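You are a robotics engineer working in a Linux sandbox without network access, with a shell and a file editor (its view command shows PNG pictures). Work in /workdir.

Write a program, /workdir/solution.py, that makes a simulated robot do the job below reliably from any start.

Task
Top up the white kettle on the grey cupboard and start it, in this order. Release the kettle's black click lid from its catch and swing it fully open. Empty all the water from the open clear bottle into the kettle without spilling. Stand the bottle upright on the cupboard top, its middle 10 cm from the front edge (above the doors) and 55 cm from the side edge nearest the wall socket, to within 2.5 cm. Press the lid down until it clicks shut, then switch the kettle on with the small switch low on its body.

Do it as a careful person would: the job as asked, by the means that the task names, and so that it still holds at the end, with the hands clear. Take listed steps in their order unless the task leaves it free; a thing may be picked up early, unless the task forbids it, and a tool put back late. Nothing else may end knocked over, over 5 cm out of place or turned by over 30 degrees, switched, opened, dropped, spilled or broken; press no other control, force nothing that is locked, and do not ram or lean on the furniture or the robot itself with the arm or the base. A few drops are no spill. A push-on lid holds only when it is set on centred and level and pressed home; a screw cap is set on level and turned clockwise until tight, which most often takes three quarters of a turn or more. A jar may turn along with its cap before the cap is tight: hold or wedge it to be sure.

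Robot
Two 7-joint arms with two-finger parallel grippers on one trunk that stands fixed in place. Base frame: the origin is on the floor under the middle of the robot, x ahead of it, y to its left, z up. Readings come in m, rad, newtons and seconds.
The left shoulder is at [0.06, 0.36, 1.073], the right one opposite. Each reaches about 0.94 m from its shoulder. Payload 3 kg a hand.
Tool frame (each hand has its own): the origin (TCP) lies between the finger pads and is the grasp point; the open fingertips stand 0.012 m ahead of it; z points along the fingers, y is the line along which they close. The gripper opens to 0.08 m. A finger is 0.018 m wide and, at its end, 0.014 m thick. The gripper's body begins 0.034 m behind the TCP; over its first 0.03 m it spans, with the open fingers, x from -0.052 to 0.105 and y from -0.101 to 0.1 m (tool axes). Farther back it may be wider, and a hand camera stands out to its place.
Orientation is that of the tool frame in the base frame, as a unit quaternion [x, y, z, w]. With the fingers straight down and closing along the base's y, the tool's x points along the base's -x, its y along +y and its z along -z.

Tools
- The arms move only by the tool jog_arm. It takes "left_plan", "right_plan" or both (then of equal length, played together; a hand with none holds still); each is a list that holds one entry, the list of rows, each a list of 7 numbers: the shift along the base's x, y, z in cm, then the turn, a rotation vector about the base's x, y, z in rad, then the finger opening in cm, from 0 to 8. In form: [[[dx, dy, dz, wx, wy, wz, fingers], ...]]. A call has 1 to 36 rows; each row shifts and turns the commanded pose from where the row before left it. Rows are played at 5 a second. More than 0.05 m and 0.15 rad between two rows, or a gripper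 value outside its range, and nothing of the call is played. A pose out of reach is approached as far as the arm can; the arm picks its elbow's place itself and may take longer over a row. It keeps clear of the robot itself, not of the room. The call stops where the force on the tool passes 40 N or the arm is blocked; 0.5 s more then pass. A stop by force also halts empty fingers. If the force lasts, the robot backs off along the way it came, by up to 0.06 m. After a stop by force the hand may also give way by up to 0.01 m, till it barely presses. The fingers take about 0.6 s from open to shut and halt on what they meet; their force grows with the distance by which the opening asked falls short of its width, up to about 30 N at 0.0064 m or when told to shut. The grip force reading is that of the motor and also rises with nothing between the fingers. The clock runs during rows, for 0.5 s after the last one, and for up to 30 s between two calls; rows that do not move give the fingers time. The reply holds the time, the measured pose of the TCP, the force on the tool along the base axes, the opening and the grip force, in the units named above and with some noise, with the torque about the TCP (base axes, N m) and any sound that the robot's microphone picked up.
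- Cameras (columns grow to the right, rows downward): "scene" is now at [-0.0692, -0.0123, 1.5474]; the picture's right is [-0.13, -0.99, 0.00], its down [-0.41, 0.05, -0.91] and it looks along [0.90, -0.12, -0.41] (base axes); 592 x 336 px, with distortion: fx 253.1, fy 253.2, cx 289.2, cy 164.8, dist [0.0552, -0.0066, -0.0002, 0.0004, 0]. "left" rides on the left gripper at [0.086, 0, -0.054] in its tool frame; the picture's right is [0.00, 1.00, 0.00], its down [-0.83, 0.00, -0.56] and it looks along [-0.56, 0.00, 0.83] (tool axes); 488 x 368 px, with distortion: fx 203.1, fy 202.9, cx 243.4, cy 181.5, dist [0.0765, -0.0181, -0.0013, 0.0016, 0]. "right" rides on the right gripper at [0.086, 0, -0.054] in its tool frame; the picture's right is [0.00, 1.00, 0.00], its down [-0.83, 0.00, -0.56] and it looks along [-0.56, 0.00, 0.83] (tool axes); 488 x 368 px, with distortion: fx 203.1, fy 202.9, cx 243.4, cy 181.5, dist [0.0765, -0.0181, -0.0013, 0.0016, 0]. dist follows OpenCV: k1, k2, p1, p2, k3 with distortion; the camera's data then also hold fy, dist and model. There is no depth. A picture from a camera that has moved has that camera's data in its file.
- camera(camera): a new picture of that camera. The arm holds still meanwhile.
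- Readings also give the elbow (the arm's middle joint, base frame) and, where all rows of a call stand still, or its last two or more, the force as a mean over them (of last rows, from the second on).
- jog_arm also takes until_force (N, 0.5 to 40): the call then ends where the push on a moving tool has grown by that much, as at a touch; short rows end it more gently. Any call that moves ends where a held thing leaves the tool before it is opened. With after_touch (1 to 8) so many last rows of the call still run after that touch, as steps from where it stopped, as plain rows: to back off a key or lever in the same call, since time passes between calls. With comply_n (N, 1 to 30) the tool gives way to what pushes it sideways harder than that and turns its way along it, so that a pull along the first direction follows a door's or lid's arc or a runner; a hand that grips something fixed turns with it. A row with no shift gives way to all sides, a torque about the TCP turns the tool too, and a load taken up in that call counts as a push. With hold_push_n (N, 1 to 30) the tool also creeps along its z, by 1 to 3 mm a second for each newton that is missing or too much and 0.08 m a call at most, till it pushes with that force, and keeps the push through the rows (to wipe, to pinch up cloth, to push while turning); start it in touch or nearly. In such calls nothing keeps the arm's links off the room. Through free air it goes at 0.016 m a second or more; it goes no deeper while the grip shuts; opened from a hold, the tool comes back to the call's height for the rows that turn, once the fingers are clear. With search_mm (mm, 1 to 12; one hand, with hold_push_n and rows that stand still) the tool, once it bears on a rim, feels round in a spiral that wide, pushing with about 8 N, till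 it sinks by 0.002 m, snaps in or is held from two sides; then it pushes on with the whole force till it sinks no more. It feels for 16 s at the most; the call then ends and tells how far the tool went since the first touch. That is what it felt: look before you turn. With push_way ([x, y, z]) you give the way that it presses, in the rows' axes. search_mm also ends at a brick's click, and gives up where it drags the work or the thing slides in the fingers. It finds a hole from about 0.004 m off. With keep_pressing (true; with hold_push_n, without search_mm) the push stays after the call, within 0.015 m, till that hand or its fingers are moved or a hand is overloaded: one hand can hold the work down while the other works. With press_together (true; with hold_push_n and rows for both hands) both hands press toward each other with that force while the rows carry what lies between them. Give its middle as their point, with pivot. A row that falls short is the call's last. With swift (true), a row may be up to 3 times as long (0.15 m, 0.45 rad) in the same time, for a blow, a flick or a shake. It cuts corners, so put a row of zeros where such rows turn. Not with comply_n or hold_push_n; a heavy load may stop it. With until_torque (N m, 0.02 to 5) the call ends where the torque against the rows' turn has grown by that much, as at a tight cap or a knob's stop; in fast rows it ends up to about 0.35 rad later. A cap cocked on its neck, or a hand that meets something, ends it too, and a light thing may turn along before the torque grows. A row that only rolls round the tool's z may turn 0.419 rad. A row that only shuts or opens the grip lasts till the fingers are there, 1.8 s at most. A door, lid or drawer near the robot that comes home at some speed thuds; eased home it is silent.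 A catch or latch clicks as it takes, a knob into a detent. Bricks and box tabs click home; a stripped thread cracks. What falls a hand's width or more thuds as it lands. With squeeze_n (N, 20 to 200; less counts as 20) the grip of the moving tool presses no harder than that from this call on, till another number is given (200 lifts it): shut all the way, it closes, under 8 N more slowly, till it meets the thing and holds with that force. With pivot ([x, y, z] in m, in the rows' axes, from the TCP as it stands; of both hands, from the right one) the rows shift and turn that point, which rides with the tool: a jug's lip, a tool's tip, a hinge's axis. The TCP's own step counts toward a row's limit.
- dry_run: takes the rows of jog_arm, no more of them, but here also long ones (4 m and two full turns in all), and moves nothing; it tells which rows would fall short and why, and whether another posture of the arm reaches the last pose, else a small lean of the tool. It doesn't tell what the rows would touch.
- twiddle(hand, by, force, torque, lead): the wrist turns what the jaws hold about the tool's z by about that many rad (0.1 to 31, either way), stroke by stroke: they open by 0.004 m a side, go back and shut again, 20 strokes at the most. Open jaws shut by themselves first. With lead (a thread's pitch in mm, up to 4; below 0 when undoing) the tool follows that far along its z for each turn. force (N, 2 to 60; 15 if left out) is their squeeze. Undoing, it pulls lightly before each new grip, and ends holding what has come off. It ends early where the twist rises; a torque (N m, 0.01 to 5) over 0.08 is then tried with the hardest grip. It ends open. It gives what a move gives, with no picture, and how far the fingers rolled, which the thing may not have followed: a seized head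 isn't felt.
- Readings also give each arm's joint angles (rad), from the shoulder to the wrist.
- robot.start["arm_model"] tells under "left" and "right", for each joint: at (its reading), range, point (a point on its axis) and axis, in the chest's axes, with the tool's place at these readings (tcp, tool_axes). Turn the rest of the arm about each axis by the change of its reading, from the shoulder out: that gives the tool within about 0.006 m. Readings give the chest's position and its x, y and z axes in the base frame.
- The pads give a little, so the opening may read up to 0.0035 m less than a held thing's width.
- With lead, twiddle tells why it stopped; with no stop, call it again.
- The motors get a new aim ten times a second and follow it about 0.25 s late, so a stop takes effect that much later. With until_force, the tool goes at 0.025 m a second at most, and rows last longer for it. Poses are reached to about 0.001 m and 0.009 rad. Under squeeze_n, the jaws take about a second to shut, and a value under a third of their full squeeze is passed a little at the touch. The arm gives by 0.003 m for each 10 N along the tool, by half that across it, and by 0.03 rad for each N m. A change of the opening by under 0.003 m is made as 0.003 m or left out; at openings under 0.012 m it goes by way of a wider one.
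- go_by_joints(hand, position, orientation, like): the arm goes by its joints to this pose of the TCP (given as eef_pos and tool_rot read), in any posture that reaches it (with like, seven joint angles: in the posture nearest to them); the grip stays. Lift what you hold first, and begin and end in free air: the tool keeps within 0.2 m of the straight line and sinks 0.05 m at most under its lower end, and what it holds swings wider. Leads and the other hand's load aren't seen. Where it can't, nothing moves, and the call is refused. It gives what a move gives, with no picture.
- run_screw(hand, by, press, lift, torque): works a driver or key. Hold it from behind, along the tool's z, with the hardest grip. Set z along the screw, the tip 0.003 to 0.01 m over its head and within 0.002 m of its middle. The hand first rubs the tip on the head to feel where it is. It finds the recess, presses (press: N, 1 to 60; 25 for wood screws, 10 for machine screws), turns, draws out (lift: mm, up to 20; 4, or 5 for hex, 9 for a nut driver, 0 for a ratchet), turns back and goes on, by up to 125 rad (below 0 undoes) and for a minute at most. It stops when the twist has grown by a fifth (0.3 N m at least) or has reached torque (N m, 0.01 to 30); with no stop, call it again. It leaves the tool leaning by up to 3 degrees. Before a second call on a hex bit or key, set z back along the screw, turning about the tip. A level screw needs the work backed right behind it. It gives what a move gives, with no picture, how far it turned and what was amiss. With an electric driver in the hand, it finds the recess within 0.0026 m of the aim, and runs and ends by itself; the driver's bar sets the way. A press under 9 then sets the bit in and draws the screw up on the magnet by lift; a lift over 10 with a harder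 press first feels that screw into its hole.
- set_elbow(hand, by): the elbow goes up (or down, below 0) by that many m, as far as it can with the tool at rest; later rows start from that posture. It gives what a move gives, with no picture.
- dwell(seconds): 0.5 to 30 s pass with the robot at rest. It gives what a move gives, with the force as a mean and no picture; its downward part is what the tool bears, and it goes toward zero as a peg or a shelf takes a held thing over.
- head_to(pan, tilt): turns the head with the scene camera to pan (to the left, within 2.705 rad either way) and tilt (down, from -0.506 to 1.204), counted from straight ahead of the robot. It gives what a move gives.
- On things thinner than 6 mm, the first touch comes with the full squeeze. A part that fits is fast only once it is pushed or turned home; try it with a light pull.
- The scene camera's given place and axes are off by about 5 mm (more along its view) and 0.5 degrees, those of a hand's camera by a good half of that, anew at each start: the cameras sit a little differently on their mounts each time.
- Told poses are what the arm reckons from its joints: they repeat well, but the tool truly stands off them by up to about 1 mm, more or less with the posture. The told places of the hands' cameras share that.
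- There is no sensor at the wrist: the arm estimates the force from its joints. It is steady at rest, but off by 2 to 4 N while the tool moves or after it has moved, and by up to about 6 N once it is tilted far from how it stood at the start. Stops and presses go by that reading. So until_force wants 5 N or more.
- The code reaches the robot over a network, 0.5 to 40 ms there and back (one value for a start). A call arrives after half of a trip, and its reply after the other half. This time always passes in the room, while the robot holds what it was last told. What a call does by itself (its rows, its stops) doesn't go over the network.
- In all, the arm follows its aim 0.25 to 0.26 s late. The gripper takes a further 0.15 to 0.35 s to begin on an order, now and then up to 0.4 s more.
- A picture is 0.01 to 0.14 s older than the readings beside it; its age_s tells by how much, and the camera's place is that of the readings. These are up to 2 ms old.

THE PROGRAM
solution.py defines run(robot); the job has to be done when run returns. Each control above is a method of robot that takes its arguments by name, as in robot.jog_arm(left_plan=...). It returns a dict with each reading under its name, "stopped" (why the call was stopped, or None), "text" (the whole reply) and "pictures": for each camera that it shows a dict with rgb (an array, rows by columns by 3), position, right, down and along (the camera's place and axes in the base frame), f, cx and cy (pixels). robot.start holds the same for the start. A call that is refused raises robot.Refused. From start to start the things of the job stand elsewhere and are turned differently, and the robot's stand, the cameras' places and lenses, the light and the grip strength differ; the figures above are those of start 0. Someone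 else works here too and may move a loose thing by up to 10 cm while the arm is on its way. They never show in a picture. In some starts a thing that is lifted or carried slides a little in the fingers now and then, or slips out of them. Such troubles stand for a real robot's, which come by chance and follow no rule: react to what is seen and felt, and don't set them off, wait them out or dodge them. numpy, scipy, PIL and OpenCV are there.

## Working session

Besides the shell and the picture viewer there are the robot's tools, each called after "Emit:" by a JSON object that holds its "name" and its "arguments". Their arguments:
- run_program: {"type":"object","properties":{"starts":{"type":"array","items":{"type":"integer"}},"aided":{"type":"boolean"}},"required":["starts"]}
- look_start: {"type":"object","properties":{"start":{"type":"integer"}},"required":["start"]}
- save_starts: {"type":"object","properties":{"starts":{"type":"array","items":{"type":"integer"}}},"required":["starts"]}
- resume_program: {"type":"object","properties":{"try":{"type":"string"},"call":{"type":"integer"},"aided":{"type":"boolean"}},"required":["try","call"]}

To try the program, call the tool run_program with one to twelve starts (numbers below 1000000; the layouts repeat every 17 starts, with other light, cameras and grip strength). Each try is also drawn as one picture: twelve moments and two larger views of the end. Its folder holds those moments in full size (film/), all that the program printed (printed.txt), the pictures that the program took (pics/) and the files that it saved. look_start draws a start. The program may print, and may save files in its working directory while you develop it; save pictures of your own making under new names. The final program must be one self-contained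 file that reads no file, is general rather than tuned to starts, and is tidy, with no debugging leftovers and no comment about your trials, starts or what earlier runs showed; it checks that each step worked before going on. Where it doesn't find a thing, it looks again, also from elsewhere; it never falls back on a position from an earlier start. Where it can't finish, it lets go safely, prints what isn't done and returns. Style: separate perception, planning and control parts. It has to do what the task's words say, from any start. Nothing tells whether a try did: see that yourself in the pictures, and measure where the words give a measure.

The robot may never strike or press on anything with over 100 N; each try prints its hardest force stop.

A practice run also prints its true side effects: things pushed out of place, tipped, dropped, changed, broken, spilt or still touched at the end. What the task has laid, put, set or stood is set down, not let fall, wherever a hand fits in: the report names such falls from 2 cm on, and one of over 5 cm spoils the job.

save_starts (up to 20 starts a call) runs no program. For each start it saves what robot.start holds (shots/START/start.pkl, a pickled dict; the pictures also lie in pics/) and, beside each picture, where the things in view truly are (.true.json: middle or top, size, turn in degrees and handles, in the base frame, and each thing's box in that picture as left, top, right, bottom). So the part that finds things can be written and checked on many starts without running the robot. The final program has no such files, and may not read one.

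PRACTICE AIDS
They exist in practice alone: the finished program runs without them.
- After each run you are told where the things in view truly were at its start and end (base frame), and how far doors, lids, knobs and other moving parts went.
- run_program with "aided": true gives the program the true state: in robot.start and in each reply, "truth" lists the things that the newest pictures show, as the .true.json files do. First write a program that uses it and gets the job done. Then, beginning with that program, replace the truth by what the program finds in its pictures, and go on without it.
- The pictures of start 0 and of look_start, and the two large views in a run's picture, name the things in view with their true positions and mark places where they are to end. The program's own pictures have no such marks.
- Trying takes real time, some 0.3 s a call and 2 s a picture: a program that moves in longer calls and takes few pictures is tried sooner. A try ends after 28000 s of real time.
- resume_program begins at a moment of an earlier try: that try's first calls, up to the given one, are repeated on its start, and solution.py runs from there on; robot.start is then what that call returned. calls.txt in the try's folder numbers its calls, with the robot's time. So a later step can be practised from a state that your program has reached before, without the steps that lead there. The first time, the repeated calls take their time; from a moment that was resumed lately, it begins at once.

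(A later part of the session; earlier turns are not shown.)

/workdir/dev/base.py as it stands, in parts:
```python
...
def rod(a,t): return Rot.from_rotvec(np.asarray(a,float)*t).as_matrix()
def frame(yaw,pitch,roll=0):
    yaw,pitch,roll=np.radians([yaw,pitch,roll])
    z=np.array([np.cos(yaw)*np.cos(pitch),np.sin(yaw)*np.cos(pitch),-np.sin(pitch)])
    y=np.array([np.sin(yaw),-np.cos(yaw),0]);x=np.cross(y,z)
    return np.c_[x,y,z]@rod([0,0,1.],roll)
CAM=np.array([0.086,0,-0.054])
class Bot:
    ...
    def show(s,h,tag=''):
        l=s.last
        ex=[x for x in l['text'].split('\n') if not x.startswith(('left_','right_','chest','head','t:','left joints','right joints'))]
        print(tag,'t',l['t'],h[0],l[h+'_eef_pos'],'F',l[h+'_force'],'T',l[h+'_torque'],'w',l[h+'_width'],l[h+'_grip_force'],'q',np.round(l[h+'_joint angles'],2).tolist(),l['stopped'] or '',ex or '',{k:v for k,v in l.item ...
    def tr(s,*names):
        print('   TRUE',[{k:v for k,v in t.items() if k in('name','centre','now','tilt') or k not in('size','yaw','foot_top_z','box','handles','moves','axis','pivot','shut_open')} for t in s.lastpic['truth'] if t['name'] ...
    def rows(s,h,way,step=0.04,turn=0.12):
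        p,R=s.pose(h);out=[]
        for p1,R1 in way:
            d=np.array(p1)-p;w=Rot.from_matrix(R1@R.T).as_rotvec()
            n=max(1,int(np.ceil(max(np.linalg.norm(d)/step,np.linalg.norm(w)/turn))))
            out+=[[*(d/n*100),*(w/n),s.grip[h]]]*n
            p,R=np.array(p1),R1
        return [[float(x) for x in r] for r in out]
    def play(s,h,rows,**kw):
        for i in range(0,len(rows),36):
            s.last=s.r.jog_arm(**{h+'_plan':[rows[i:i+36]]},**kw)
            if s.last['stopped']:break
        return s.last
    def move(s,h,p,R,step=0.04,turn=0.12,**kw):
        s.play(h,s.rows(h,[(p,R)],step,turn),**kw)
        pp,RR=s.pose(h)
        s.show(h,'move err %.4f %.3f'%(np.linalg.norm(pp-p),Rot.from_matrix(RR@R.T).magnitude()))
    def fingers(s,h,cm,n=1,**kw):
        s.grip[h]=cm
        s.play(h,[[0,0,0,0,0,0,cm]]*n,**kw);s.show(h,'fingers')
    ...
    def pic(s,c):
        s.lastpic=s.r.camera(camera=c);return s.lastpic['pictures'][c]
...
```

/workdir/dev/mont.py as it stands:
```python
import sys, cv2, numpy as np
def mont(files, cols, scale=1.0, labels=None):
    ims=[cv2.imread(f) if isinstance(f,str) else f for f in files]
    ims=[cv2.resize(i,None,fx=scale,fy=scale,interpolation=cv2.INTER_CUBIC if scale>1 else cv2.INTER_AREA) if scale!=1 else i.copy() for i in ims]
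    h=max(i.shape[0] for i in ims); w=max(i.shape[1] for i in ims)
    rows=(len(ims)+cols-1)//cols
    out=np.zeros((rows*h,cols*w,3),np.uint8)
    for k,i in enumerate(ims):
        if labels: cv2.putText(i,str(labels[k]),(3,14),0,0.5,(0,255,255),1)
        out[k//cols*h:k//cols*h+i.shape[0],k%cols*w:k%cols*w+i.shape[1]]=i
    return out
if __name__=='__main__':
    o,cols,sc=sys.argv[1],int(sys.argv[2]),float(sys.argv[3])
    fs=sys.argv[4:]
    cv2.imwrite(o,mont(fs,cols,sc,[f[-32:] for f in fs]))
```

```bash
cd /workdir; d=$(ls -d runs/* | tail -1); cut -c1-260 $d/printed.txt | head -14; tail -3 $d/calls.txt; cd $d/pics; python3 /workdir/dev/mont.py /tmp/a.png 4 1 $(ls *right.png | tail -n +2) $(ls *left.png | tail -n +2)
```

```text
move err 0.0006 0.004 t 3.2 l [0.6497, 0.1313, 1.2184] F [0.0, 0.6, 1.7] T [-0.08, 0.16, -0.06] w 0.08 0.1 q [0.33, -0.08, 0.02, 2.0, 0.25, 0.64, -0.41]   
move err 0.0003 0.002 t 6.5 r [0.7753, -0.1261, 1.1471] F [-0.9, -0.3, -1.2] T [-0.14, 0.0, 0.01] w 0.0499 0.2 q [0.16, 0.38, 0.27, 1.54, -0.74, 0.84, 1.13]   
move err 0.0006 0.002 t 7.6 r [0.8103, -0.1391, 1.1005] F [-1.6, -0.5, -0.7] T [-0.06, -0.13, 0.03] w 0.0499 0.0 q [0.16, 0.51, 0.23, 1.47, -0.77, 0.78, 1.14]   
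fingers t 9.2 r [0.8105, -0.1384, 1.0998] F [2.2, 1.8, -1.2] T [-0.15, -0.11, 0.03] w 0.023 30.7 q [0.16, 0.51, 0.23, 1.47, -0.77, 0.78, 1.14]   
10 t 10.1 r [0.8102, -0.1438, 1.1121] F [-1.2, 3.1, -1.8] T [0.02, -0.31, -0.15] w 0.023 30.4 q [0.07, 0.47, 0.29, 1.52, -0.61, 0.66, 1.09]   
40 t 12.0 r [0.8097, -0.1733, 1.1424] F [-0.4, 1.9, -3.2] T [0.18, -0.41, -0.25] w 0.0227 30.2 q [-0.31, 0.44, 0.62, 1.66, -0.02, 0.41, 0.76]   
60 t 13.5 r [0.81, -0.1981, 1.1518] F [-1.1, 1.7, -7.4] T [0.36, -0.37, -0.27] w 0.0227 30.2 q [-0.66, 0.55, 1.0, 1.72, 0.32, 0.33, 0.5]   
70 t 14.4 r [0.8098, -0.2117, 1.153] F [-2.6, 2.1, -10.4] T [0.27, -0.17, -0.34] w 0.0227 29.9 q [-0.8, 0.66, 1.18, 1.73, 0.44, 0.3, 0.39]   
76 t 15.4 r [0.8103, -0.2202, 1.1532] F [-2.6, 2.7, -15.7] T [0.6, -0.24, -0.33] w 0.0227 30.2 q [-0.87, 0.75, 1.27, 1.75, 0.5, 0.27, 0.33]   
80 t 16.1 r [0.8097, -0.2243, 1.1537] F [-2.9, 3.4, -15.2] T [0.43, -0.3, -0.33] w 0.0227 30.5 q [-0.91, 0.8, 1.32, 1.75, 0.52, 0.27, 0.3]   
82 t 16.8 r [0.8102, -0.2302, 1.1531] F [-3.0, 3.6, -17.0] T [0.36, -0.31, -0.37] w 0.0227 30.3 q [-0.93, 0.85, 1.35, 1.75, 0.54, 0.27, 0.27]   
   TRUE [{'name': 'kettle lid', 'centre': [0.811, -0.209, 1.134], 'now': 82.0}, {'name': 'kettle', 'centre': [0.81, -0.189, 0.975], 'tilt': 1}]
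fingers t 17.9 r [0.8098, -0.231, 1.1551] F [-2.6, 1.1, -3.9] T [0.6, -0.17, -0.27] w 0.0499 0.0 q [-0.93, 0.84, 1.35, 1.75, 0.54, 0.27, 0.27]   
 t 20.5 r [0.8098, -0.2309, 1.1548] F [-2.6, 1.2, -3.9] T [0.59, -0.17, -0.27] w 0.0499 0.1 q [-0.93, 0.84, 1.35, 1.75, 0.54, 0.27, 0.27]   
30 37.6 s jog_arm
31 38.6 s dwell
32 38.6 s camera
```

View /tmp/a.png

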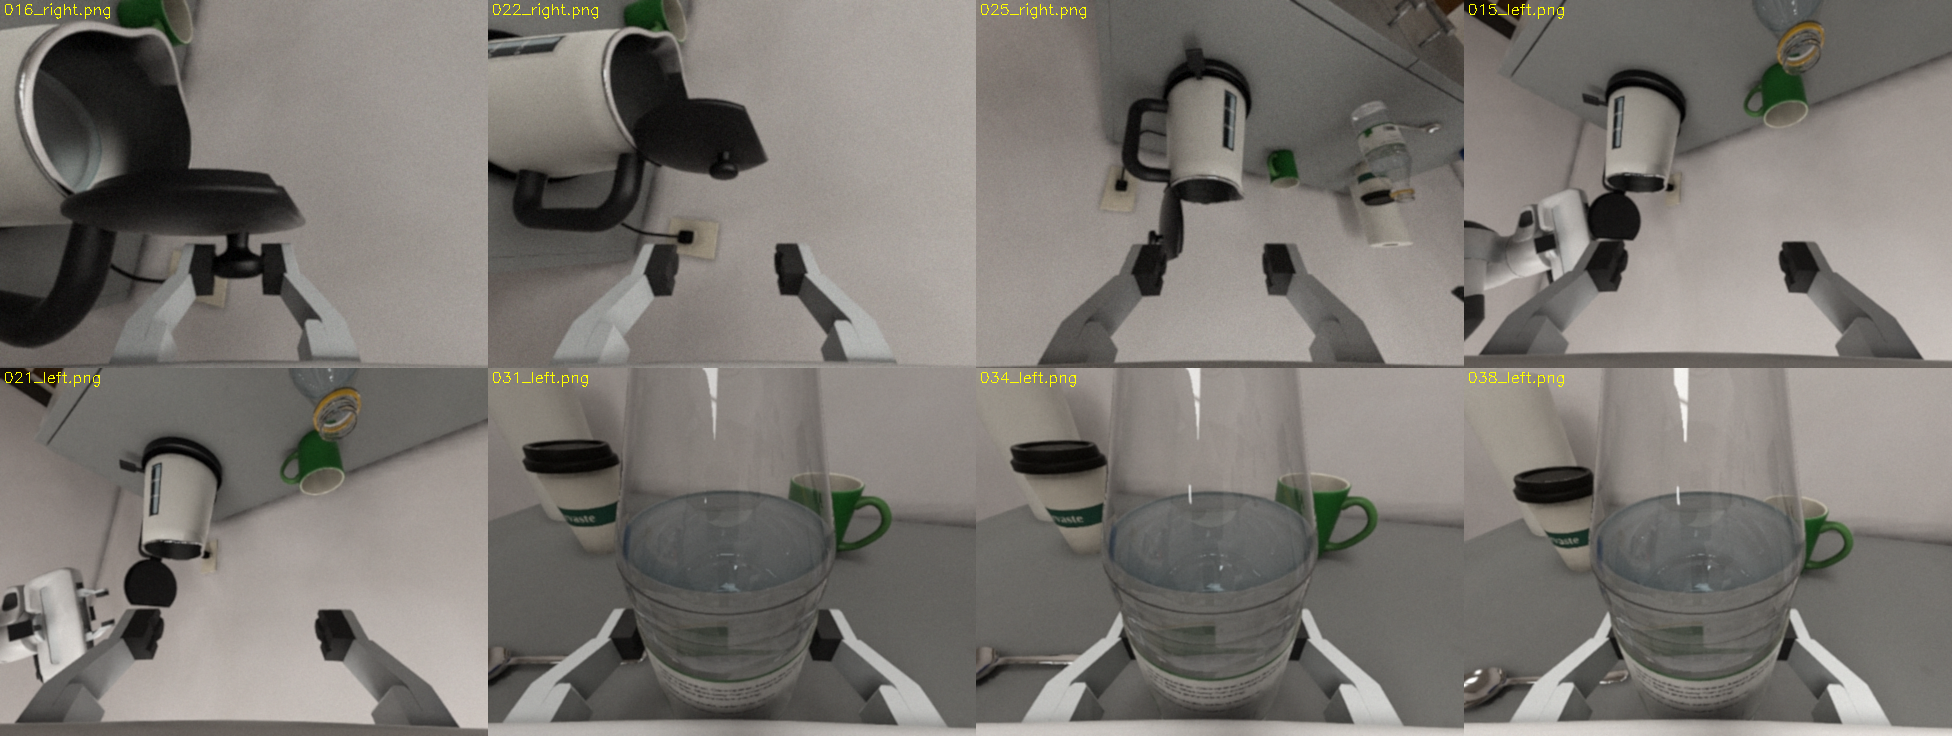

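```bash
cd /workdir; cat > dev/e3.py <<'E'
def run(robot):
    b=Bot(robot);b.grip={'left':0,'right':5}
    K=np.array([0.81,-0.155,1.07])
    yaw=10
    u=np.array([np.sin(np.radians(yaw)),-np.cos(np.radians(yaw)),0])
    lip=np.array([0.133,0.013,0])
    def pose(th,back,h):
        R=frame(yaw,0,th);return K-back*u+[0,0,h]-R@lip,R
    R=frame(5,52,180);b.move('right',K+[-0.2,-0.1,0.1]-R@CAM+[0,0,0],frame(25,52,180))
    p,R=b.pose('left');b.move('left',p+[0,0,0.15],R,step=0.02)
    b.move('left',*pose(20,0.10,0.2),step=0.02,turn=0.06)
    for th,back,h in [(40,0.03,0.16),(50,0.03,0.14),(60,0.03,0.10),(65,0.03,0.07),(70,0.03,0.055),(75,0.03,0.05),(80,0.03,0.04),(85,0.03,0.035),(90,0.025,0.03),(95,0.025,0.03),(100,0.02,0.03),(110,0.02,0.025),(120,0.02,0.025),(130,0.015,0.025)]:
        b.move('left',*pose(th,back,h),step=0.01,turn=0.02)
        if th>=60: b.pic('right')
        if th in(80,100,130): b.pic('left')
        b.last=robot.dwell(seconds=1);b.show('left',str(th))
    b.pic('right');print(b.lastpic['truth'])
E
cat dev/base.py dev/e3.py > solution.py
```

```text
(no output)
```

Emit:
{"name": "resume_program", "arguments": {"try": "runs/006_start0", "call": 31, "aided": true}}

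```text
start 0: the program ran to its end; ended at 95 s after 47 calls; force stops 0; side effects: water tipped; water is still touched; picture: runs/007_start0/film.png
truly, at the start (base frame, m): kettle lid middle [0.811, -0.155, 1.075], turned to -0.0 degrees (shut 0.0, open 82.0); water bottle middle [0.7, 0.184, 0.966], turned 176.0 degrees; kettle middle [0.81, -0.183, 0.974], turned -90.0 degrees; drinks cupboard top top [0.827, 0.15, 0.86], turned -90.0 degrees; kettle switch middle [0.713, -0.207, 0.898], turned to 0.0 degrees (shut 0.0, open 14.0)
truly, at the end (base frame, m): kettle lid middle [0.81, -0.208, 1.132], turned to 81.8 degrees (shut 0.0, open 82.0); water bottle middle [0.796, -0.068, 1.173], turned -158.0 degrees; kettle middle [0.81, -0.186, 0.974], turned -90.0 degrees; drinks cupboard top top [0.827, 0.15, 0.86], turned -90.0 degrees; kettle switch middle [0.713, -0.209, 0.898], turned to 0.0 degrees (shut 0.0, open 14.0); kettle base middle [0.81, -0.152, 0.871], turned -90.0 degrees; mug middle [0.91, 0.11, 0.907], turned -110.0 degrees; kettle plug middle [1.022, -0.29, 0.99], turned -90.0 degrees; kettle cord middle [0.957, -0.241, 0.9]
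truly, parts that move: kettle lid turns from 0 (shut) to 82 (open) degrees: -0 at the start, -0 to 82 on the way, 81.8 at the end; kettle switch turns from 0 (shut) to 14 (open) degrees: 0 at the start, 0 to 0 on the way, 0 at the end
 F [0.6, 4.4, 3.3] T [-0.19, 0.32, -0.46] w 0.0595 26.8 q [0.58, 0.54, 0.01, 1.53, -2.04, 0.88, -2.64]   
move err 0.0005 0.009 t 85.5 l [0.7855, -0.0165, 1.1532] F [1.7, 2.1, 4.7] T [-0.19, 0.49, -0.12] w 0.0595 26.2 q [0.59, 0.54, -0.0, 1.49, -2.0, 0.87, -2.88]   
110 t 87.0 l [0.7855, -0.0165, 1.1529] F [1.4, 1.8, 4.8] T [-0.19, 0.48, -0.1] w 0.0595 26.6 q [0.59, 0.54, -0.0, 1.49, -2.0, 0.87, -2.88]   
move err 0.0012 0.007 t 89.3 l [0.7866, -0.0281, 1.1722] F [0.7, 2.7, 4.3] T [-0.25, 0.45, -0.22] w 0.0595 26.9 q [0.61, 0.55, -0.01, 1.44, -1.96, 0.85, -3.09]   
120 t 90.8 l [0.7867, -0.0279, 1.1723] F [0.7, 2.4, 4.3] T [-0.26, 0.45, -0.2] w 0.0595 26.6 q [0.61, 0.55, -0.01, 1.44, -1.96, 0.85, -3.09]   
move err 0.0004 0.003 t 93.4 l [0.7915, -0.048, 1.1904] F [0.7, 2.3, 4.6] T [-0.28, 0.4, -0.26] w 0.0592 26.5 q [0.62, 0.59, -0.0, 1.35, -1.91, 0.86, -3.35]   
130 t 94.9 l [0.7914, -0.048, 1.1905] F [0.9, 2.1, 4.5] T [-0.28, 0.41, -0.25] w 0.0592 26.3 q [0.62, 0.58, -0.0, 1.35, -1.91, 0.86, -3.35]   
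[{'name': 'kettle lid', 'centre': [0.81, -0.208, 1.132], 'handles': [[0.809, -0.229, 1.152]], 'moves': 'turns', 'axis': [1.0, -0.01, 0.0], 'pivot': [0.809, -0.216, 1.075], 'now': 81.8, 'shut_open': [0.0, 82.0]}, {'name': 'water bottle', 'centre': [0.796, -0.068, 1.173], 'size': [0.064, 0.064, 0.213], 'yaw': -158.0, 'tilt': 130, 'foot_top_z': [1.073, 1.272]}, {'name': 'kettle', 'centre': [0.81, -0.186, 0.974], 'size': [0.219, 0.156, 0.196], 'yaw': -90.0, 'tilt': 0, 'foot_top_z': [0.876, 1.072], 'handles': [[0.809, -0.28, 0.989]]}, {'name': 'drinks cupboard top', 'top': [0.827, 0.15, 0.86], 'size': [0.99, 0.42], 'yaw': -90.0}, {'name': 'kettle switch', 'centre': [0.713, -0.209, 0.898], 'handles': [[0.708, -0.212, 0.902]], 'moves': 'turns', 'axis': [0.49, -0.87, 0.0], 'pivot': [0.747, -0.19, 0.898], 'now': 0.0, 'shut_open': [0.0, 14.0]}, {'name': 'kettle base', 'centre': [0.81, -0.152, 0.871], 'size': [0.179, 0.179, 0.023], 'yaw': -90.0, 'tilt': 0, 'foot_top_z': [0.86, 0.883]}, {'name': 'mug', 'centre': [0.91, 0.11, 0.907], 'size': [0.116, 0.078, 0.095], 'yaw': -110.0, 'tilt': 0, 'foot_top_z': [0.86, 0.955], 'handles': [[0.892, 0.06, 0.915]]}, {'name': 'kettle plug', 'centre': [1.022, -0.29, 0.99], 'size': [0.026, 0.024, 0.037], 'yaw': -90.0, 'tilt': 90, 'foot_top_z': [0.978, 1.002]}, {'name': 'kettle cord', 'centre': [0.957, -0.241, 0.9], 'corners': [[0.901, -0.152, 0.868], [0.968, -0.29, 0.944], [1.004, -0.29, 0.99], [0.922, -0.155, 0.865]], 'top_z': 0.99}]
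```

```bash
cd /workdir; d=$(ls -d runs/* | tail -1); grep -v ^move $d/printed.txt | cut -c1-200 | head -14; tail -3 $d/calls.txt; cd $d/pics; ls | tr '\n' ' '; python3 /workdir/dev/mont.py /tmp/a.png 4 1 $(ls *right.png | tail -n 13) $(ls *left.png | tail -n 3)
```

```text
40 t 50.6 l [0.788, -0.0309, 1.1352] F [1.4, 2.3, 0.6] T [-0.25, 0.56, -0.19] w 0.0621 29.7 q [0.51, 0.6, 0.14, 1.46, -2.05, 0.94, -1.66]   
50 t 54.4 l [0.7855, -0.0167, 1.1346] F [1.6, 2.1, 1.7] T [-0.31, 0.58, -0.23] w 0.0621 29.8 q [0.51, 0.56, 0.11, 1.51, -2.06, 0.92, -1.81]   
60 t 58.2 l [0.7839, -0.0059, 1.1155] F [2.2, 0.9, -0.1] T [-0.32, 0.36, -0.18] w 0.0621 29.6 q [0.52, 0.56, 0.08, 1.56, -2.1, 0.92, -1.91]   
65 t 61.3 l [0.7823, -0.0011, 1.0953] F [0.2, 1.2, 0.2] T [-0.36, 0.59, -0.19] w 0.0621 30.3 q [0.53, 0.57, 0.07, 1.58, -2.11, 0.94, -1.97]   
70 t 64.3 l [0.7829, 0.0015, 1.0915] F [1.1, 1.0, 1.8] T [-0.33, 0.82, -0.23] w 0.0621 30.0 q [0.54, 0.57, 0.05, 1.58, -2.12, 0.93, -2.04]   
75 t 67.4 l [0.7817, 0.0047, 1.0978] F [1.3, 3.0, 2.2] T [-0.31, 0.74, -0.4] w 0.0621 30.0 q [0.54, 0.56, 0.04, 1.59, -2.11, 0.93, -2.13]   
80 t 70.5 l [0.7819, 0.0056, 1.1003] F [0.0, 1.2, 0.2] T [-0.27, 0.49, -0.18] w 0.0621 29.9 q [0.55, 0.55, 0.03, 1.59, -2.11, 0.91, -2.22]   
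85 t 73.3 l [0.781, 0.0063, 1.106] F [-0.5, 0.0, 1.3] T [-0.22, 0.46, -0.08] w 0.0621 29.9 q [0.56, 0.54, 0.02, 1.6, -2.11, 0.91, -2.3]   
90 t 76.3 l [0.7823, 0.0002, 1.1134] F [1.5, 0.8, 2.1] T [-0.19, 0.48, -0.13] w 0.0621 29.9 q [0.56, 0.55, 0.02, 1.57, -2.07, 0.9, -2.43]   
95 t 79.4 l [0.7827, -0.0004, 1.1241] F [1.3, 2.3, 2.9] T [-0.04, 0.46, -0.29] w 0.0618 29.6 q [0.57, 0.53, 0.01, 1.56, -2.07, 0.89, -2.53]   
100 t 83.0 l [0.7844, -0.0082, 1.1361] F [0.6, 4.4, 3.3] T [-0.19, 0.32, -0.46] w 0.0595 26.8 q [0.58, 0.54, 0.01, 1.53, -2.04, 0.88, -2.64]   
110 t 87.0 l [0.7855, -0.0165, 1.1529] F [1.4, 1.8, 4.8] T [-0.19, 0.48, -0.1] w 0.0595 26.6 q [0.59, 0.54, -0.0, 1.49, -2.0, 0.87, -2.88]   
120 t 90.8 l [0.7867, -0.0279, 1.1723] F [0.7, 2.4, 4.3] T [-0.26, 0.45, -0.2] w 0.0595 26.6 q [0.61, 0.55, -0.01, 1.44, -1.96, 0.85, -3.09]   
130 t 94.9 l [0.7914, -0.048, 1.1905] F [0.9, 2.1, 4.5] T [-0.28, 0.41, -0.25] w 0.0592 26.3 q [0.62, 0.58, -0.0, 1.35, -1.91, 0.86, -3.35]   
76 93.4 s camera
77 94.9 s dwell
78 94.9 s camera
050_right.json 050_right.png 053_right.json 053_right.png 057_right.json 057_right.png 060_right.json 060_right.png 064_right.json 064_right.png 065_left.json 065_left.png 068_right.json 068_right.png 072_right.json 072_right.png 075_right.json 075_right.png 079_right.json 079_right.png 080_left.json 080_left.png 083_right.json 083_right.png 087_right.json 087_right.png 091_right.json 091_right.png 092_left.json 092_left.png 094_right.json 094_right.png 
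```

View /tmp/a.png

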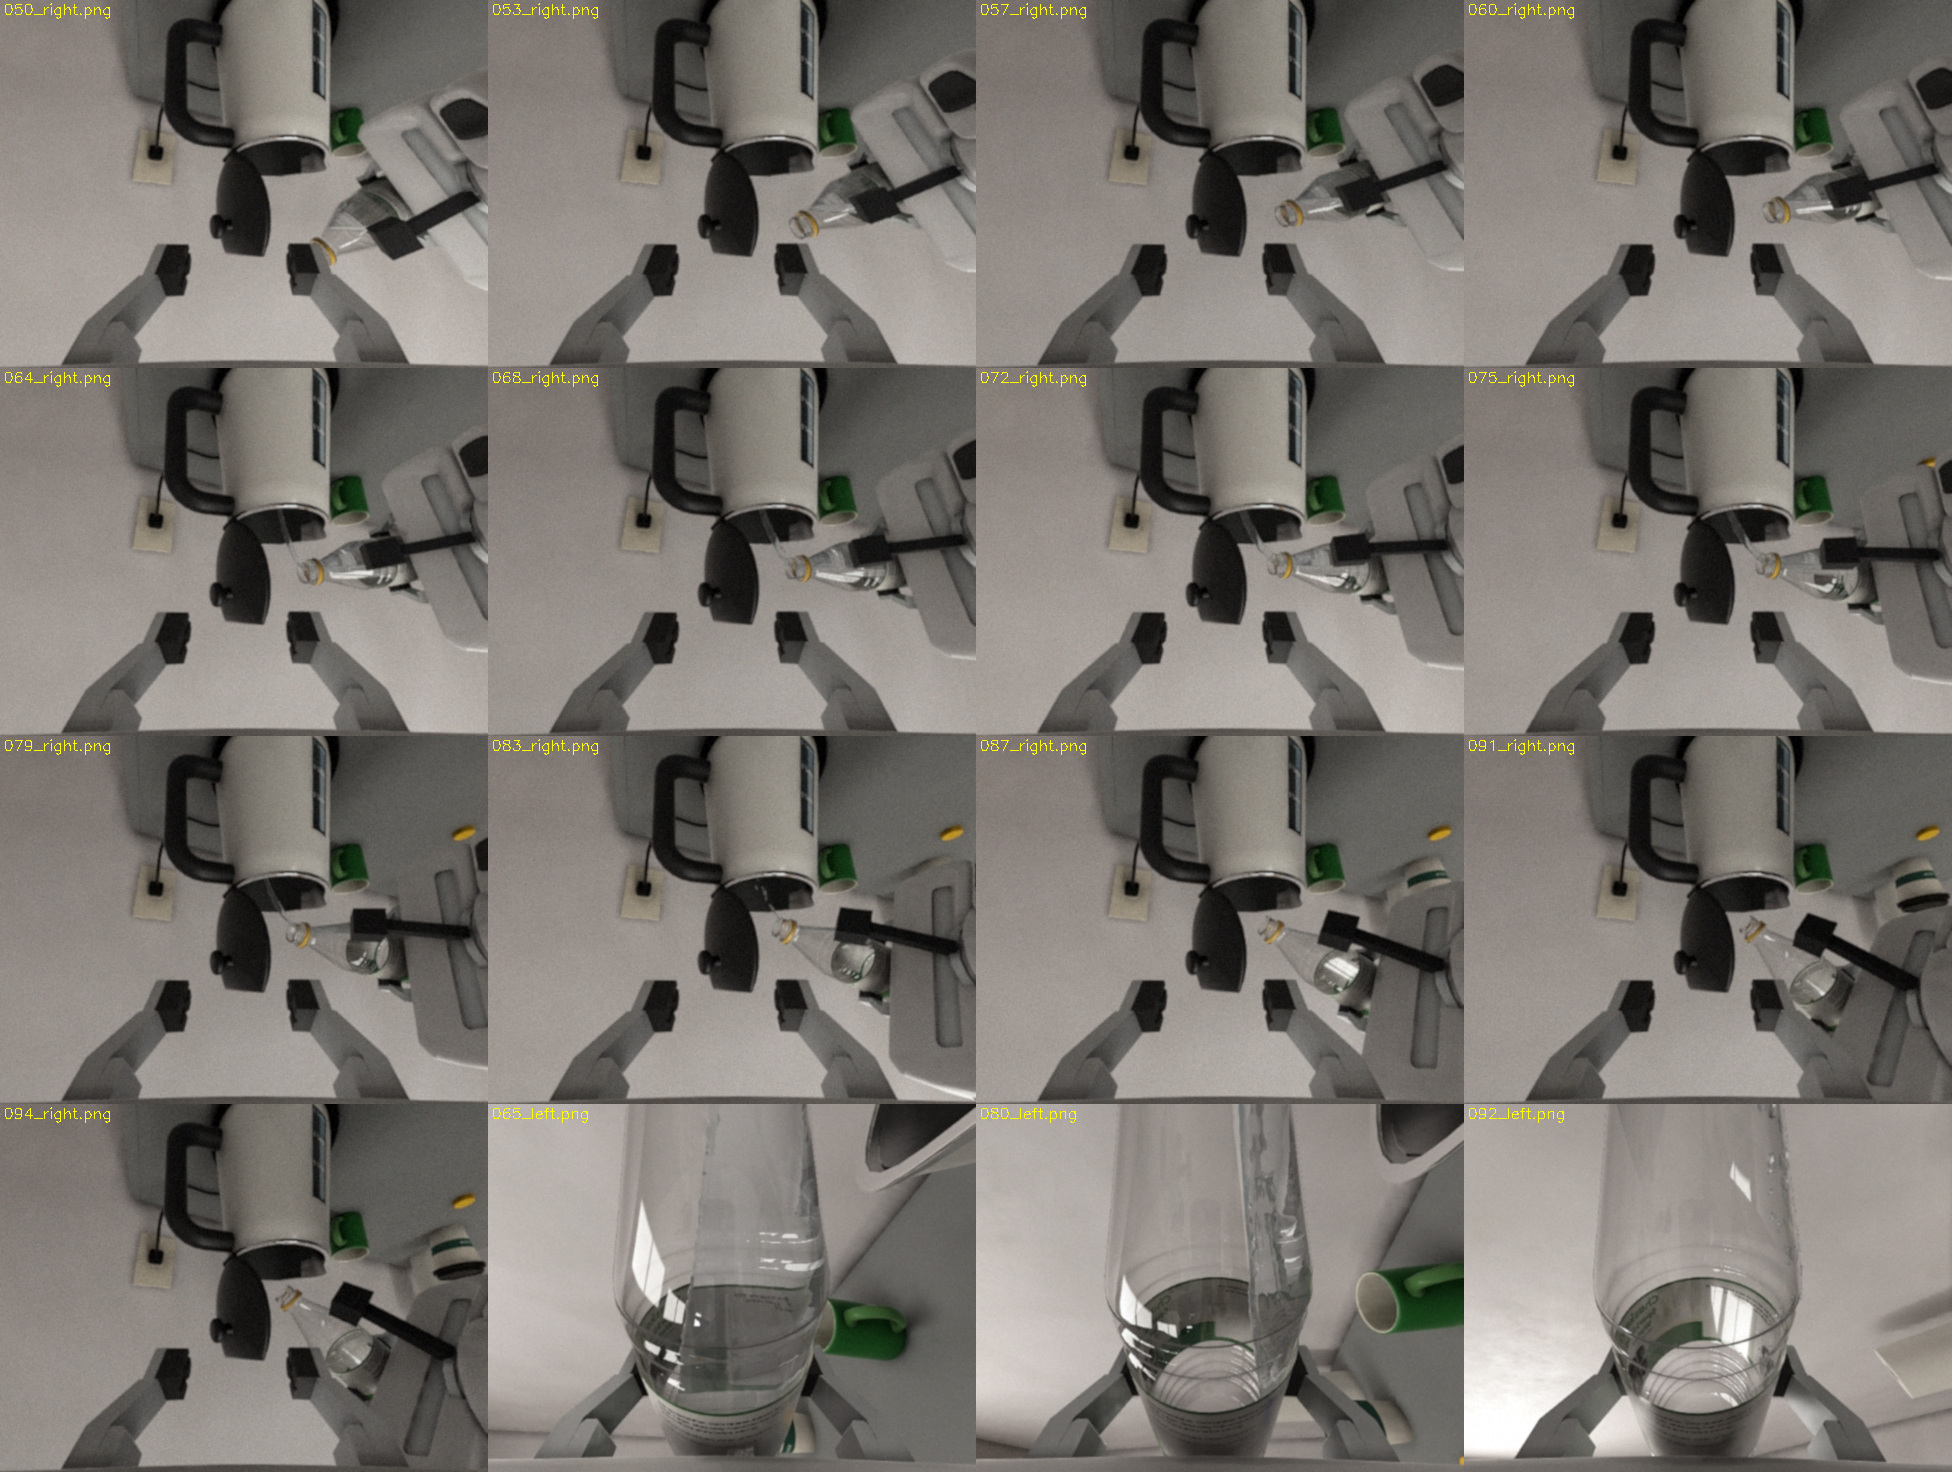

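```bash
cd /workdir; cat > dev/e4.py <<'E'
def run(robot):
    b=Bot(robot);b.last=robot.dwell(seconds=0.5);b.grip={'left':0,'right':5}
    K=np.array([0.81,-0.155,1.07])
    yaw=10
    u=np.array([np.sin(np.radians(yaw)),-np.cos(np.radians(yaw)),0])
    lip=np.array([0.133,0.013,0])
    def pose(th,back,h):
        R=frame(yaw,0,th);return K-back*u+[0,0,h]-R@lip,R
    b.play('left',b.rows('left',[pose(110,0.02,0.03),pose(90,0.03,0.04),pose(70,0.04,0.07),pose(50,0.08,0.13),pose(20,0.16,0.14)],0.02,0.08))
    R=frame(10,0,0);G=np.array([0.715,0.2,0.94])
    b.move('left',G+[0,0,0.08],R,step=0.03)
    b.move('left',G+[0,0,0.012],R,step=0.02)
    b.move('left',G+[0,0,-0.01],R,step=0.003,until_force=6)
    b.last=robot.dwell(seconds=0.5);b.show('left')
    b.fingers('left',8)
    p,R=b.pose('left');b.move('left',p-0.1*R[:,2],R,step=0.02);b.pic('left');b.tr('water bottle')
    b.move('left',p-0.14*R[:,2]+[0,0,0.2],frame(0,10,0))
    H=np.array([0.8095,-0.216,1.075]);ax=np.array([1.,0,0]);G=H+[0,0.075,0.025];R=frame(-20,52,180)
    Q=rod(ax,np.radians(81.8));p=H+Q@(G-H)
    b.move('right',p-0.07*(Q@R)[:,2]+[-0.03,0,0],Q@R)
    b.move('right',p-0.04*(Q@R)[:,2],Q@R)
    b.move('right',p,Q@R,step=0.02);b.pic('right')
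    b.fingers('right',0)
    a=82
    for a1 in [60,30,10,5,2]:
        way=[(H+rod(ax,t)@(G-H),rod(ax,t)@R) for t in np.radians(np.linspace(a,a1,max(1,(a-a1)//4)+1)[1:])];a=a1
        b.play('right',b.rows('right',way,0.01,0.1),comply_n=5);b.show('right',str(a))
        b.pic('right');b.tr('kettle lid','kettle')
    for k in range(6):
        b.play('right',[[0,0,-0.1,0,0,0,0],[0,0,0,0,0,0,0]]);b.show('right')
    b.pic('right');b.tr('kettle lid','kettle')
    b.fingers('right',5)
    p,R=b.pose('right');b.move('right',p-0.06*R[:,2],R)
    b.grip['right']=0
    S=np.array([0.708,-0.212,0.902]);R=frame(30,60,180)
    b.move('right',S+[-0.06,-0.03,0.2],R)
    b.move('right',S+[-0.02,-0.012,0.06],R);b.pic('right')
    b.move('right',S+[-0.002,-0.001,0.025],R,step=0.01);b.pic('right')
    for k in range(12):
        b.play('right',[[0,0,-0.2,0,0,0,0]]);b.show('right')
        if b.last['right_force'][2]>12:break
    b.pic('right');b.tr('kettle switch','kettle')
    b.move('right',S+[-0.02,-0.012,0.06],R);b.pic('right');b.tr('kettle switch','kettle')
    b.move('right',S+[-0.1,-0.05,0.12],R);b.last=robot.dwell(seconds=5);b.show('right');b.pic('right');b.tr('kettle switch','kettle')
E
cat dev/base.py dev/e4.py > solution.py
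```

```text
(no output)
```

Emit:
{"name": "resume_program", "arguments": {"try": "runs/007_start0", "call": 77, "aided": true}}

```text
start 0: the program ran to its end; ended at 156 s after 57 calls; force stops 0; side effects: none; picture: runs/008_start0/film.png
truly, at the start (base frame, m): kettle lid middle [0.811, -0.155, 1.075], turned to -0.0 degrees (shut 0.0, open 82.0); water bottle middle [0.7, 0.184, 0.966], turned 176.0 degrees; kettle middle [0.81, -0.183, 0.974], turned -90.0 degrees; drinks cupboard top top [0.827, 0.15, 0.86], turned -90.0 degrees; kettle switch middle [0.713, -0.207, 0.898], turned to 0.0 degrees (shut 0.0, open 14.0)
truly, at the end (base frame, m): kettle lid middle [0.81, -0.158, 1.075], turned to -0.0 degrees (shut 0.0, open 82.0); water bottle middle [0.71, 0.208, 0.966], turned 178.0 degrees; kettle middle [0.809, -0.186, 0.974], turned -90.0 degrees; drinks cupboard top top [0.827, 0.15, 0.86], turned -90.0 degrees; kettle switch middle [0.714, -0.21, 0.888], turned to 14.0 degrees (shut 0.0, open 14.0); kettle base middle [0.81, -0.152, 0.871], turned -90.0 degrees; teaspoon middle [0.69, 0.323, 0.867], turned 110.0 degrees; lid middle [0.77, 0.293, 0.866], turned 90.0 degrees; kettle cord middle [0.957, -0.241, 0.9]; cup lid middle [0.85, 0.413, 0.979], turned -90.0 degrees; mug middle [0.91, 0.11, 0.907], turned -110.0 degrees; kettle plug middle [1.022, -0.29, 0.99], turned -90.0 degrees; white paper cup middle [0.85, 0.413, 0.918], turned -90.0 degrees
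truly, parts that move: kettle lid turns from 0 (shut) to 82 (open) degrees: -0 at the start, -0 to 82 on the way, -0 at the end; kettle switch turns from 0 (shut) to 14 (open) degrees: 0 at the start, 0 to 14 on the way, 14 at the end
.41, 0.27, 2.12, 0.38, 0.13, -0.67]   
 t 141.6 r [0.7059, -0.2129, 0.9228] F [-1.6, 1.0, -1.7] T [0.12, -0.26, -0.13] w 0.0 20.8 q [-0.01, 0.42, 0.27, 2.12, 0.38, 0.13, -0.67]   
 t 142.3 r [0.7059, -0.213, 0.9207] F [-1.3, 1.6, -1.4] T [0.05, -0.08, -0.19] w 0.0 20.7 q [-0.01, 0.42, 0.27, 2.12, 0.38, 0.12, -0.68]   
 t 143.0 r [0.706, -0.213, 0.9186] F [-1.3, 1.6, -1.5] T [0.11, -0.04, -0.07] w 0.0 21.0 q [-0.02, 0.42, 0.27, 2.12, 0.38, 0.12, -0.68]   
 t 143.7 r [0.7059, -0.2126, 0.916] F [-2.1, 1.2, -1.4] T [0.03, -0.22, -0.08] w 0.0 20.6 q [-0.02, 0.43, 0.27, 2.12, 0.38, 0.11, -0.68]   
 t 144.4 r [0.7059, -0.2125, 0.9155] F [-2.4, 1.1, -0.5] T [0.07, -0.2, 0.01] w 0.0 21.0 q [-0.02, 0.43, 0.27, 2.12, 0.38, 0.11, -0.68]   
 t 145.1 r [0.7058, -0.2131, 0.9132] F [-1.2, -0.5, 0.0] T [0.25, -0.16, -0.04] w 0.0 21.7 q [-0.02, 0.44, 0.28, 2.12, 0.38, 0.11, -0.68]   
 t 145.8 r [0.7057, -0.2127, 0.9109] F [-1.2, 0.4, -0.9] T [0.12, -0.07, -0.05] w 0.0 21.3 q [-0.02, 0.44, 0.28, 2.12, 0.38, 0.1, -0.68]   
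 t 146.6 r [0.7056, -0.2128, 0.9088] F [-0.9, 0.9, -1.0] T [0.12, -0.06, -0.03] w 0.0 20.6 q [-0.02, 0.45, 0.28, 2.12, 0.38, 0.1, -0.69]  ['heard: click'] 
 t 147.3 r [0.7058, -0.2129, 0.9068] F [-0.4, 1.0, -1.3] T [0.08, -0.12, -0.05] w 0.0 20.5 q [-0.02, 0.45, 0.28, 2.12, 0.38, 0.09, -0.69]   
 t 148.0 r [0.706, -0.213, 0.9048] F [-1.1, 0.7, -0.8] T [0.04, -0.11, -0.07] w 0.0 20.3 q [-0.02, 0.46, 0.28, 2.12, 0.38, 0.09, -0.69]   
 t 148.7 r [0.7057, -0.2129, 0.9041] F [-1.5, 1.2, 1.6] T [0.03, -0.14, -0.12] w 0.0 20.8 q [-0.02, 0.46, 0.28, 2.12, 0.38, 0.09, -0.69]   
   TRUE [{'name': 'kettle', 'centre': [0.809, -0.186, 0.974], 'tilt': 0}, {'name': 'kettle switch', 'centre': [0.714, -0.21, 0.888], 'now': 14.0}]
move err 0.0020 0.009 t 149.6 r [0.6879, -0.2242, 0.96] F [-1.0, 1.0, -2.2] T [0.12, -0.22, -0.12] w 0.0 20.8 q [-0.05, 0.29, 0.29, 2.18, 0.38, 0.2, -0.68]   
   TRUE [{'name': 'kettle', 'centre': [0.809, -0.186, 0.974], 'tilt': 0}, {'name': 'kettle switch', 'centre': [0.714, -0.21, 0.888], 'now': 14.0}]
move err 0.0006 0.006 t 150.8 r [0.6086, -0.2621, 1.0221] F [-2.0, 1.3, -1.7] T [-0.07, -0.28, -0.09] w 0.0 21.1 q [-0.15, -0.06, 0.35, 2.44, 0.62, 0.31, -0.86]   
 t 156.3 r [0.6086, -0.2619, 1.0226] F [-2.1, 1.5, -1.0] T [0.01, -0.2, -0.22] w 0.0 20.5 q [-0.15, -0.06, 0.35, 2.43, 0.61, 0.31, -0.86]   
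   TRUE [{'name': 'kettle', 'centre': [0.809, -0.186, 0.974], 'tilt': 0}, {'name': 'kettle switch', 'centre': [0.714, -0.21, 0.888], 'now': 14.0}]
```

```bash
cd /workdir; d=$(ls -d runs/* | tail -1); cat $d/printed.txt | sed 's/ q \[[^]]*\]//; s/ T \[[^]]*\]//' | cut -c1-220 | head -38; cd $d/pics; python3 /workdir/dev/mont.py /tmp/a.png 4 1 $(ls *right.png | tail -n 12)
```

```text
move err 0.0013 0.004 t 104.0 l [0.7147, 0.2001, 1.0187] F [0.3, 1.7, 5.4] w 0.0586 27.1   
move err 0.0002 0.004 t 105.3 l [0.715, 0.1999, 0.9522] F [1.2, 2.0, 5.1] w 0.0586 27.8   
move err 0.0102 0.004 t 107.2 l [0.7154, 0.2, 0.9402] F [-0.4, 2.4, 5.4] w 0.0586 27.2 stopped in row 7 (left hand): the force on the tool changed by as much as was asked; the commanded pose now lies on the row's line, a
 t 108.2 l [0.7154, 0.2, 0.9402] F [-0.3, 2.3, 5.6] w 0.0586 27.4   
fingers t 109.3 l [0.7154, 0.2, 0.9402] F [-0.4, 2.4, 5.5] w 0.08 0.1   
move err 0.0009 0.000 t 110.8 l [0.6164, 0.1837, 0.9398] F [1.1, 2.4, 3.3] w 0.08 0.0   
   TRUE [{'name': 'water bottle', 'centre': [0.71, 0.208, 0.966], 'tilt': 0}]
move err 0.0015 0.006 t 112.6 l [0.5774, 0.1748, 1.1408] F [0.5, 3.4, 5.2] w 0.08 0.0   
move err 0.0008 0.006 t 115.9 r [0.7384, -0.2825, 1.1757] F [-3.8, 1.8, -3.4] w 0.0499 0.1   
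move err 0.0005 0.003 t 116.8 r [0.7861, -0.2596, 1.1657] F [-3.0, 0.9, -4.1] w 0.0499 0.2   
move err 0.0011 0.005 t 117.7 r [0.8092, -0.2311, 1.1527] F [-2.8, 1.4, -4.0] w 0.0499 0.0   
fingers t 119.6 r [0.8106, -0.2303, 1.1518] F [-4.0, 2.1, -6.7] w 0.0227 30.1   
60 t 121.1 r [0.8095, -0.2007, 1.1518] F [-2.6, 1.8, -3.5] w 0.0227 29.5   
   TRUE [{'name': 'kettle lid', 'centre': [0.81, -0.187, 1.125], 'now': 59.2}, {'name': 'kettle', 'centre': [0.81, -0.187, 0.974], 'tilt': 0}]
30 t 123.2 r [0.8095, -0.1646, 1.1354] F [-0.8, -0.7, -3.2] w 0.0227 29.9   
   TRUE [{'name': 'kettle lid', 'centre': [0.81, -0.166, 1.104], 'now': 30.2}, {'name': 'kettle', 'centre': [0.81, -0.186, 0.974], 'tilt': 0}]
10 t 124.8 r [0.8093, -0.1466, 1.1147] F [-0.3, -3.5, -0.5] w 0.0227 29.5   
   TRUE [{'name': 'kettle lid', 'centre': [0.81, -0.159, 1.085], 'now': 10.2}, {'name': 'kettle', 'centre': [0.81, -0.186, 0.974], 'tilt': 0}]
5 t 125.5 r [0.8095, -0.1426, 1.1065] F [-0.7, 0.2, 1.4] w 0.0227 30.0   
   TRUE [{'name': 'kettle lid', 'centre': [0.81, -0.158, 1.078], 'now': 3.7}, {'name': 'kettle', 'centre': [0.81, -0.186, 0.974], 'tilt': 0}]
2 t 126.3 r [0.8095, -0.1409, 1.1018] F [-0.2, 1.7, 2.8] w 0.0227 29.6  ['heard: click'] 
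   TRUE [{'name': 'kettle lid', 'centre': [0.81, -0.158, 1.075], 'now': 0.1}, {'name': 'kettle', 'centre': [0.81, -0.186, 0.974], 'tilt': 0}]
 t 127.2 r [0.8094, -0.1409, 1.1016] F [0.8, 2.2, 3.6] w 0.0227 29.9   
 t 128.1 r [0.8094, -0.1409, 1.1016] F [0.7, 1.9, 4.9] w 0.0227 30.2   
 t 129.0 r [0.8093, -0.1409, 1.1016] F [0.9, 1.7, 6.4] w 0.0227 29.9   
 t 129.9 r [0.8093, -0.1409, 1.1016] F [1.0, 1.6, 7.7] w 0.0227 29.8   
 t 130.8 r [0.8092, -0.1409, 1.1016] F [1.1, 1.4, 9.3] w 0.0227 29.7   
 t 131.8 r [0.8092, -0.1409, 1.1016] F [1.2, 1.3, 10.6] w 0.0227 30.0   
   TRUE [{'name': 'kettle lid', 'centre': [0.81, -0.158, 1.075], 'now': -0.0}, {'name': 'kettle', 'centre': [0.809, -0.186, 0.974], 'tilt': 0}]
fingers t 134.1 r [0.809, -0.1409, 1.1006] F [-1.4, 0.6, -0.2] w 0.0499 0.1   
move err 0.0081 0.000 t 135.1 r [0.7741, -0.131, 1.1401] F [-0.6, -0.9, -1.3] w 0.0499 0.1   
move err 0.0007 0.007 t 137.2 r [0.6479, -0.2413, 1.1021] F [-1.7, 0.2, -3.1] w 0.0 20.9   
move err 0.0007 0.006 t 138.6 r [0.6878, -0.2245, 0.9625] F [-2.0, 0.5, -1.4] w 0.0 21.1   
move err 0.0005 0.008 t 140.1 r [0.7057, -0.2131, 0.9266] F [-1.8, 1.6, -1.8] w 0.0 20.6   
 t 140.8 r [0.7059, -0.2129, 0.9245] F [-1.3, 1.3, -1.8] w 0.0 21.1   
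 t 141.6 r [0.7059, -0.2129, 0.9228] F [-1.6, 1.0, -1.7] w 0.0 20.8   
 t 142.3 r [0.7059, -0.213, 0.9207] F [-1.3, 1.6, -1.4] w 0.0 20.7   
 t 143.0 r [0.706, -0.213, 0.9186] F [-1.3, 1.6, -1.5] w 0.0 21.0   
```

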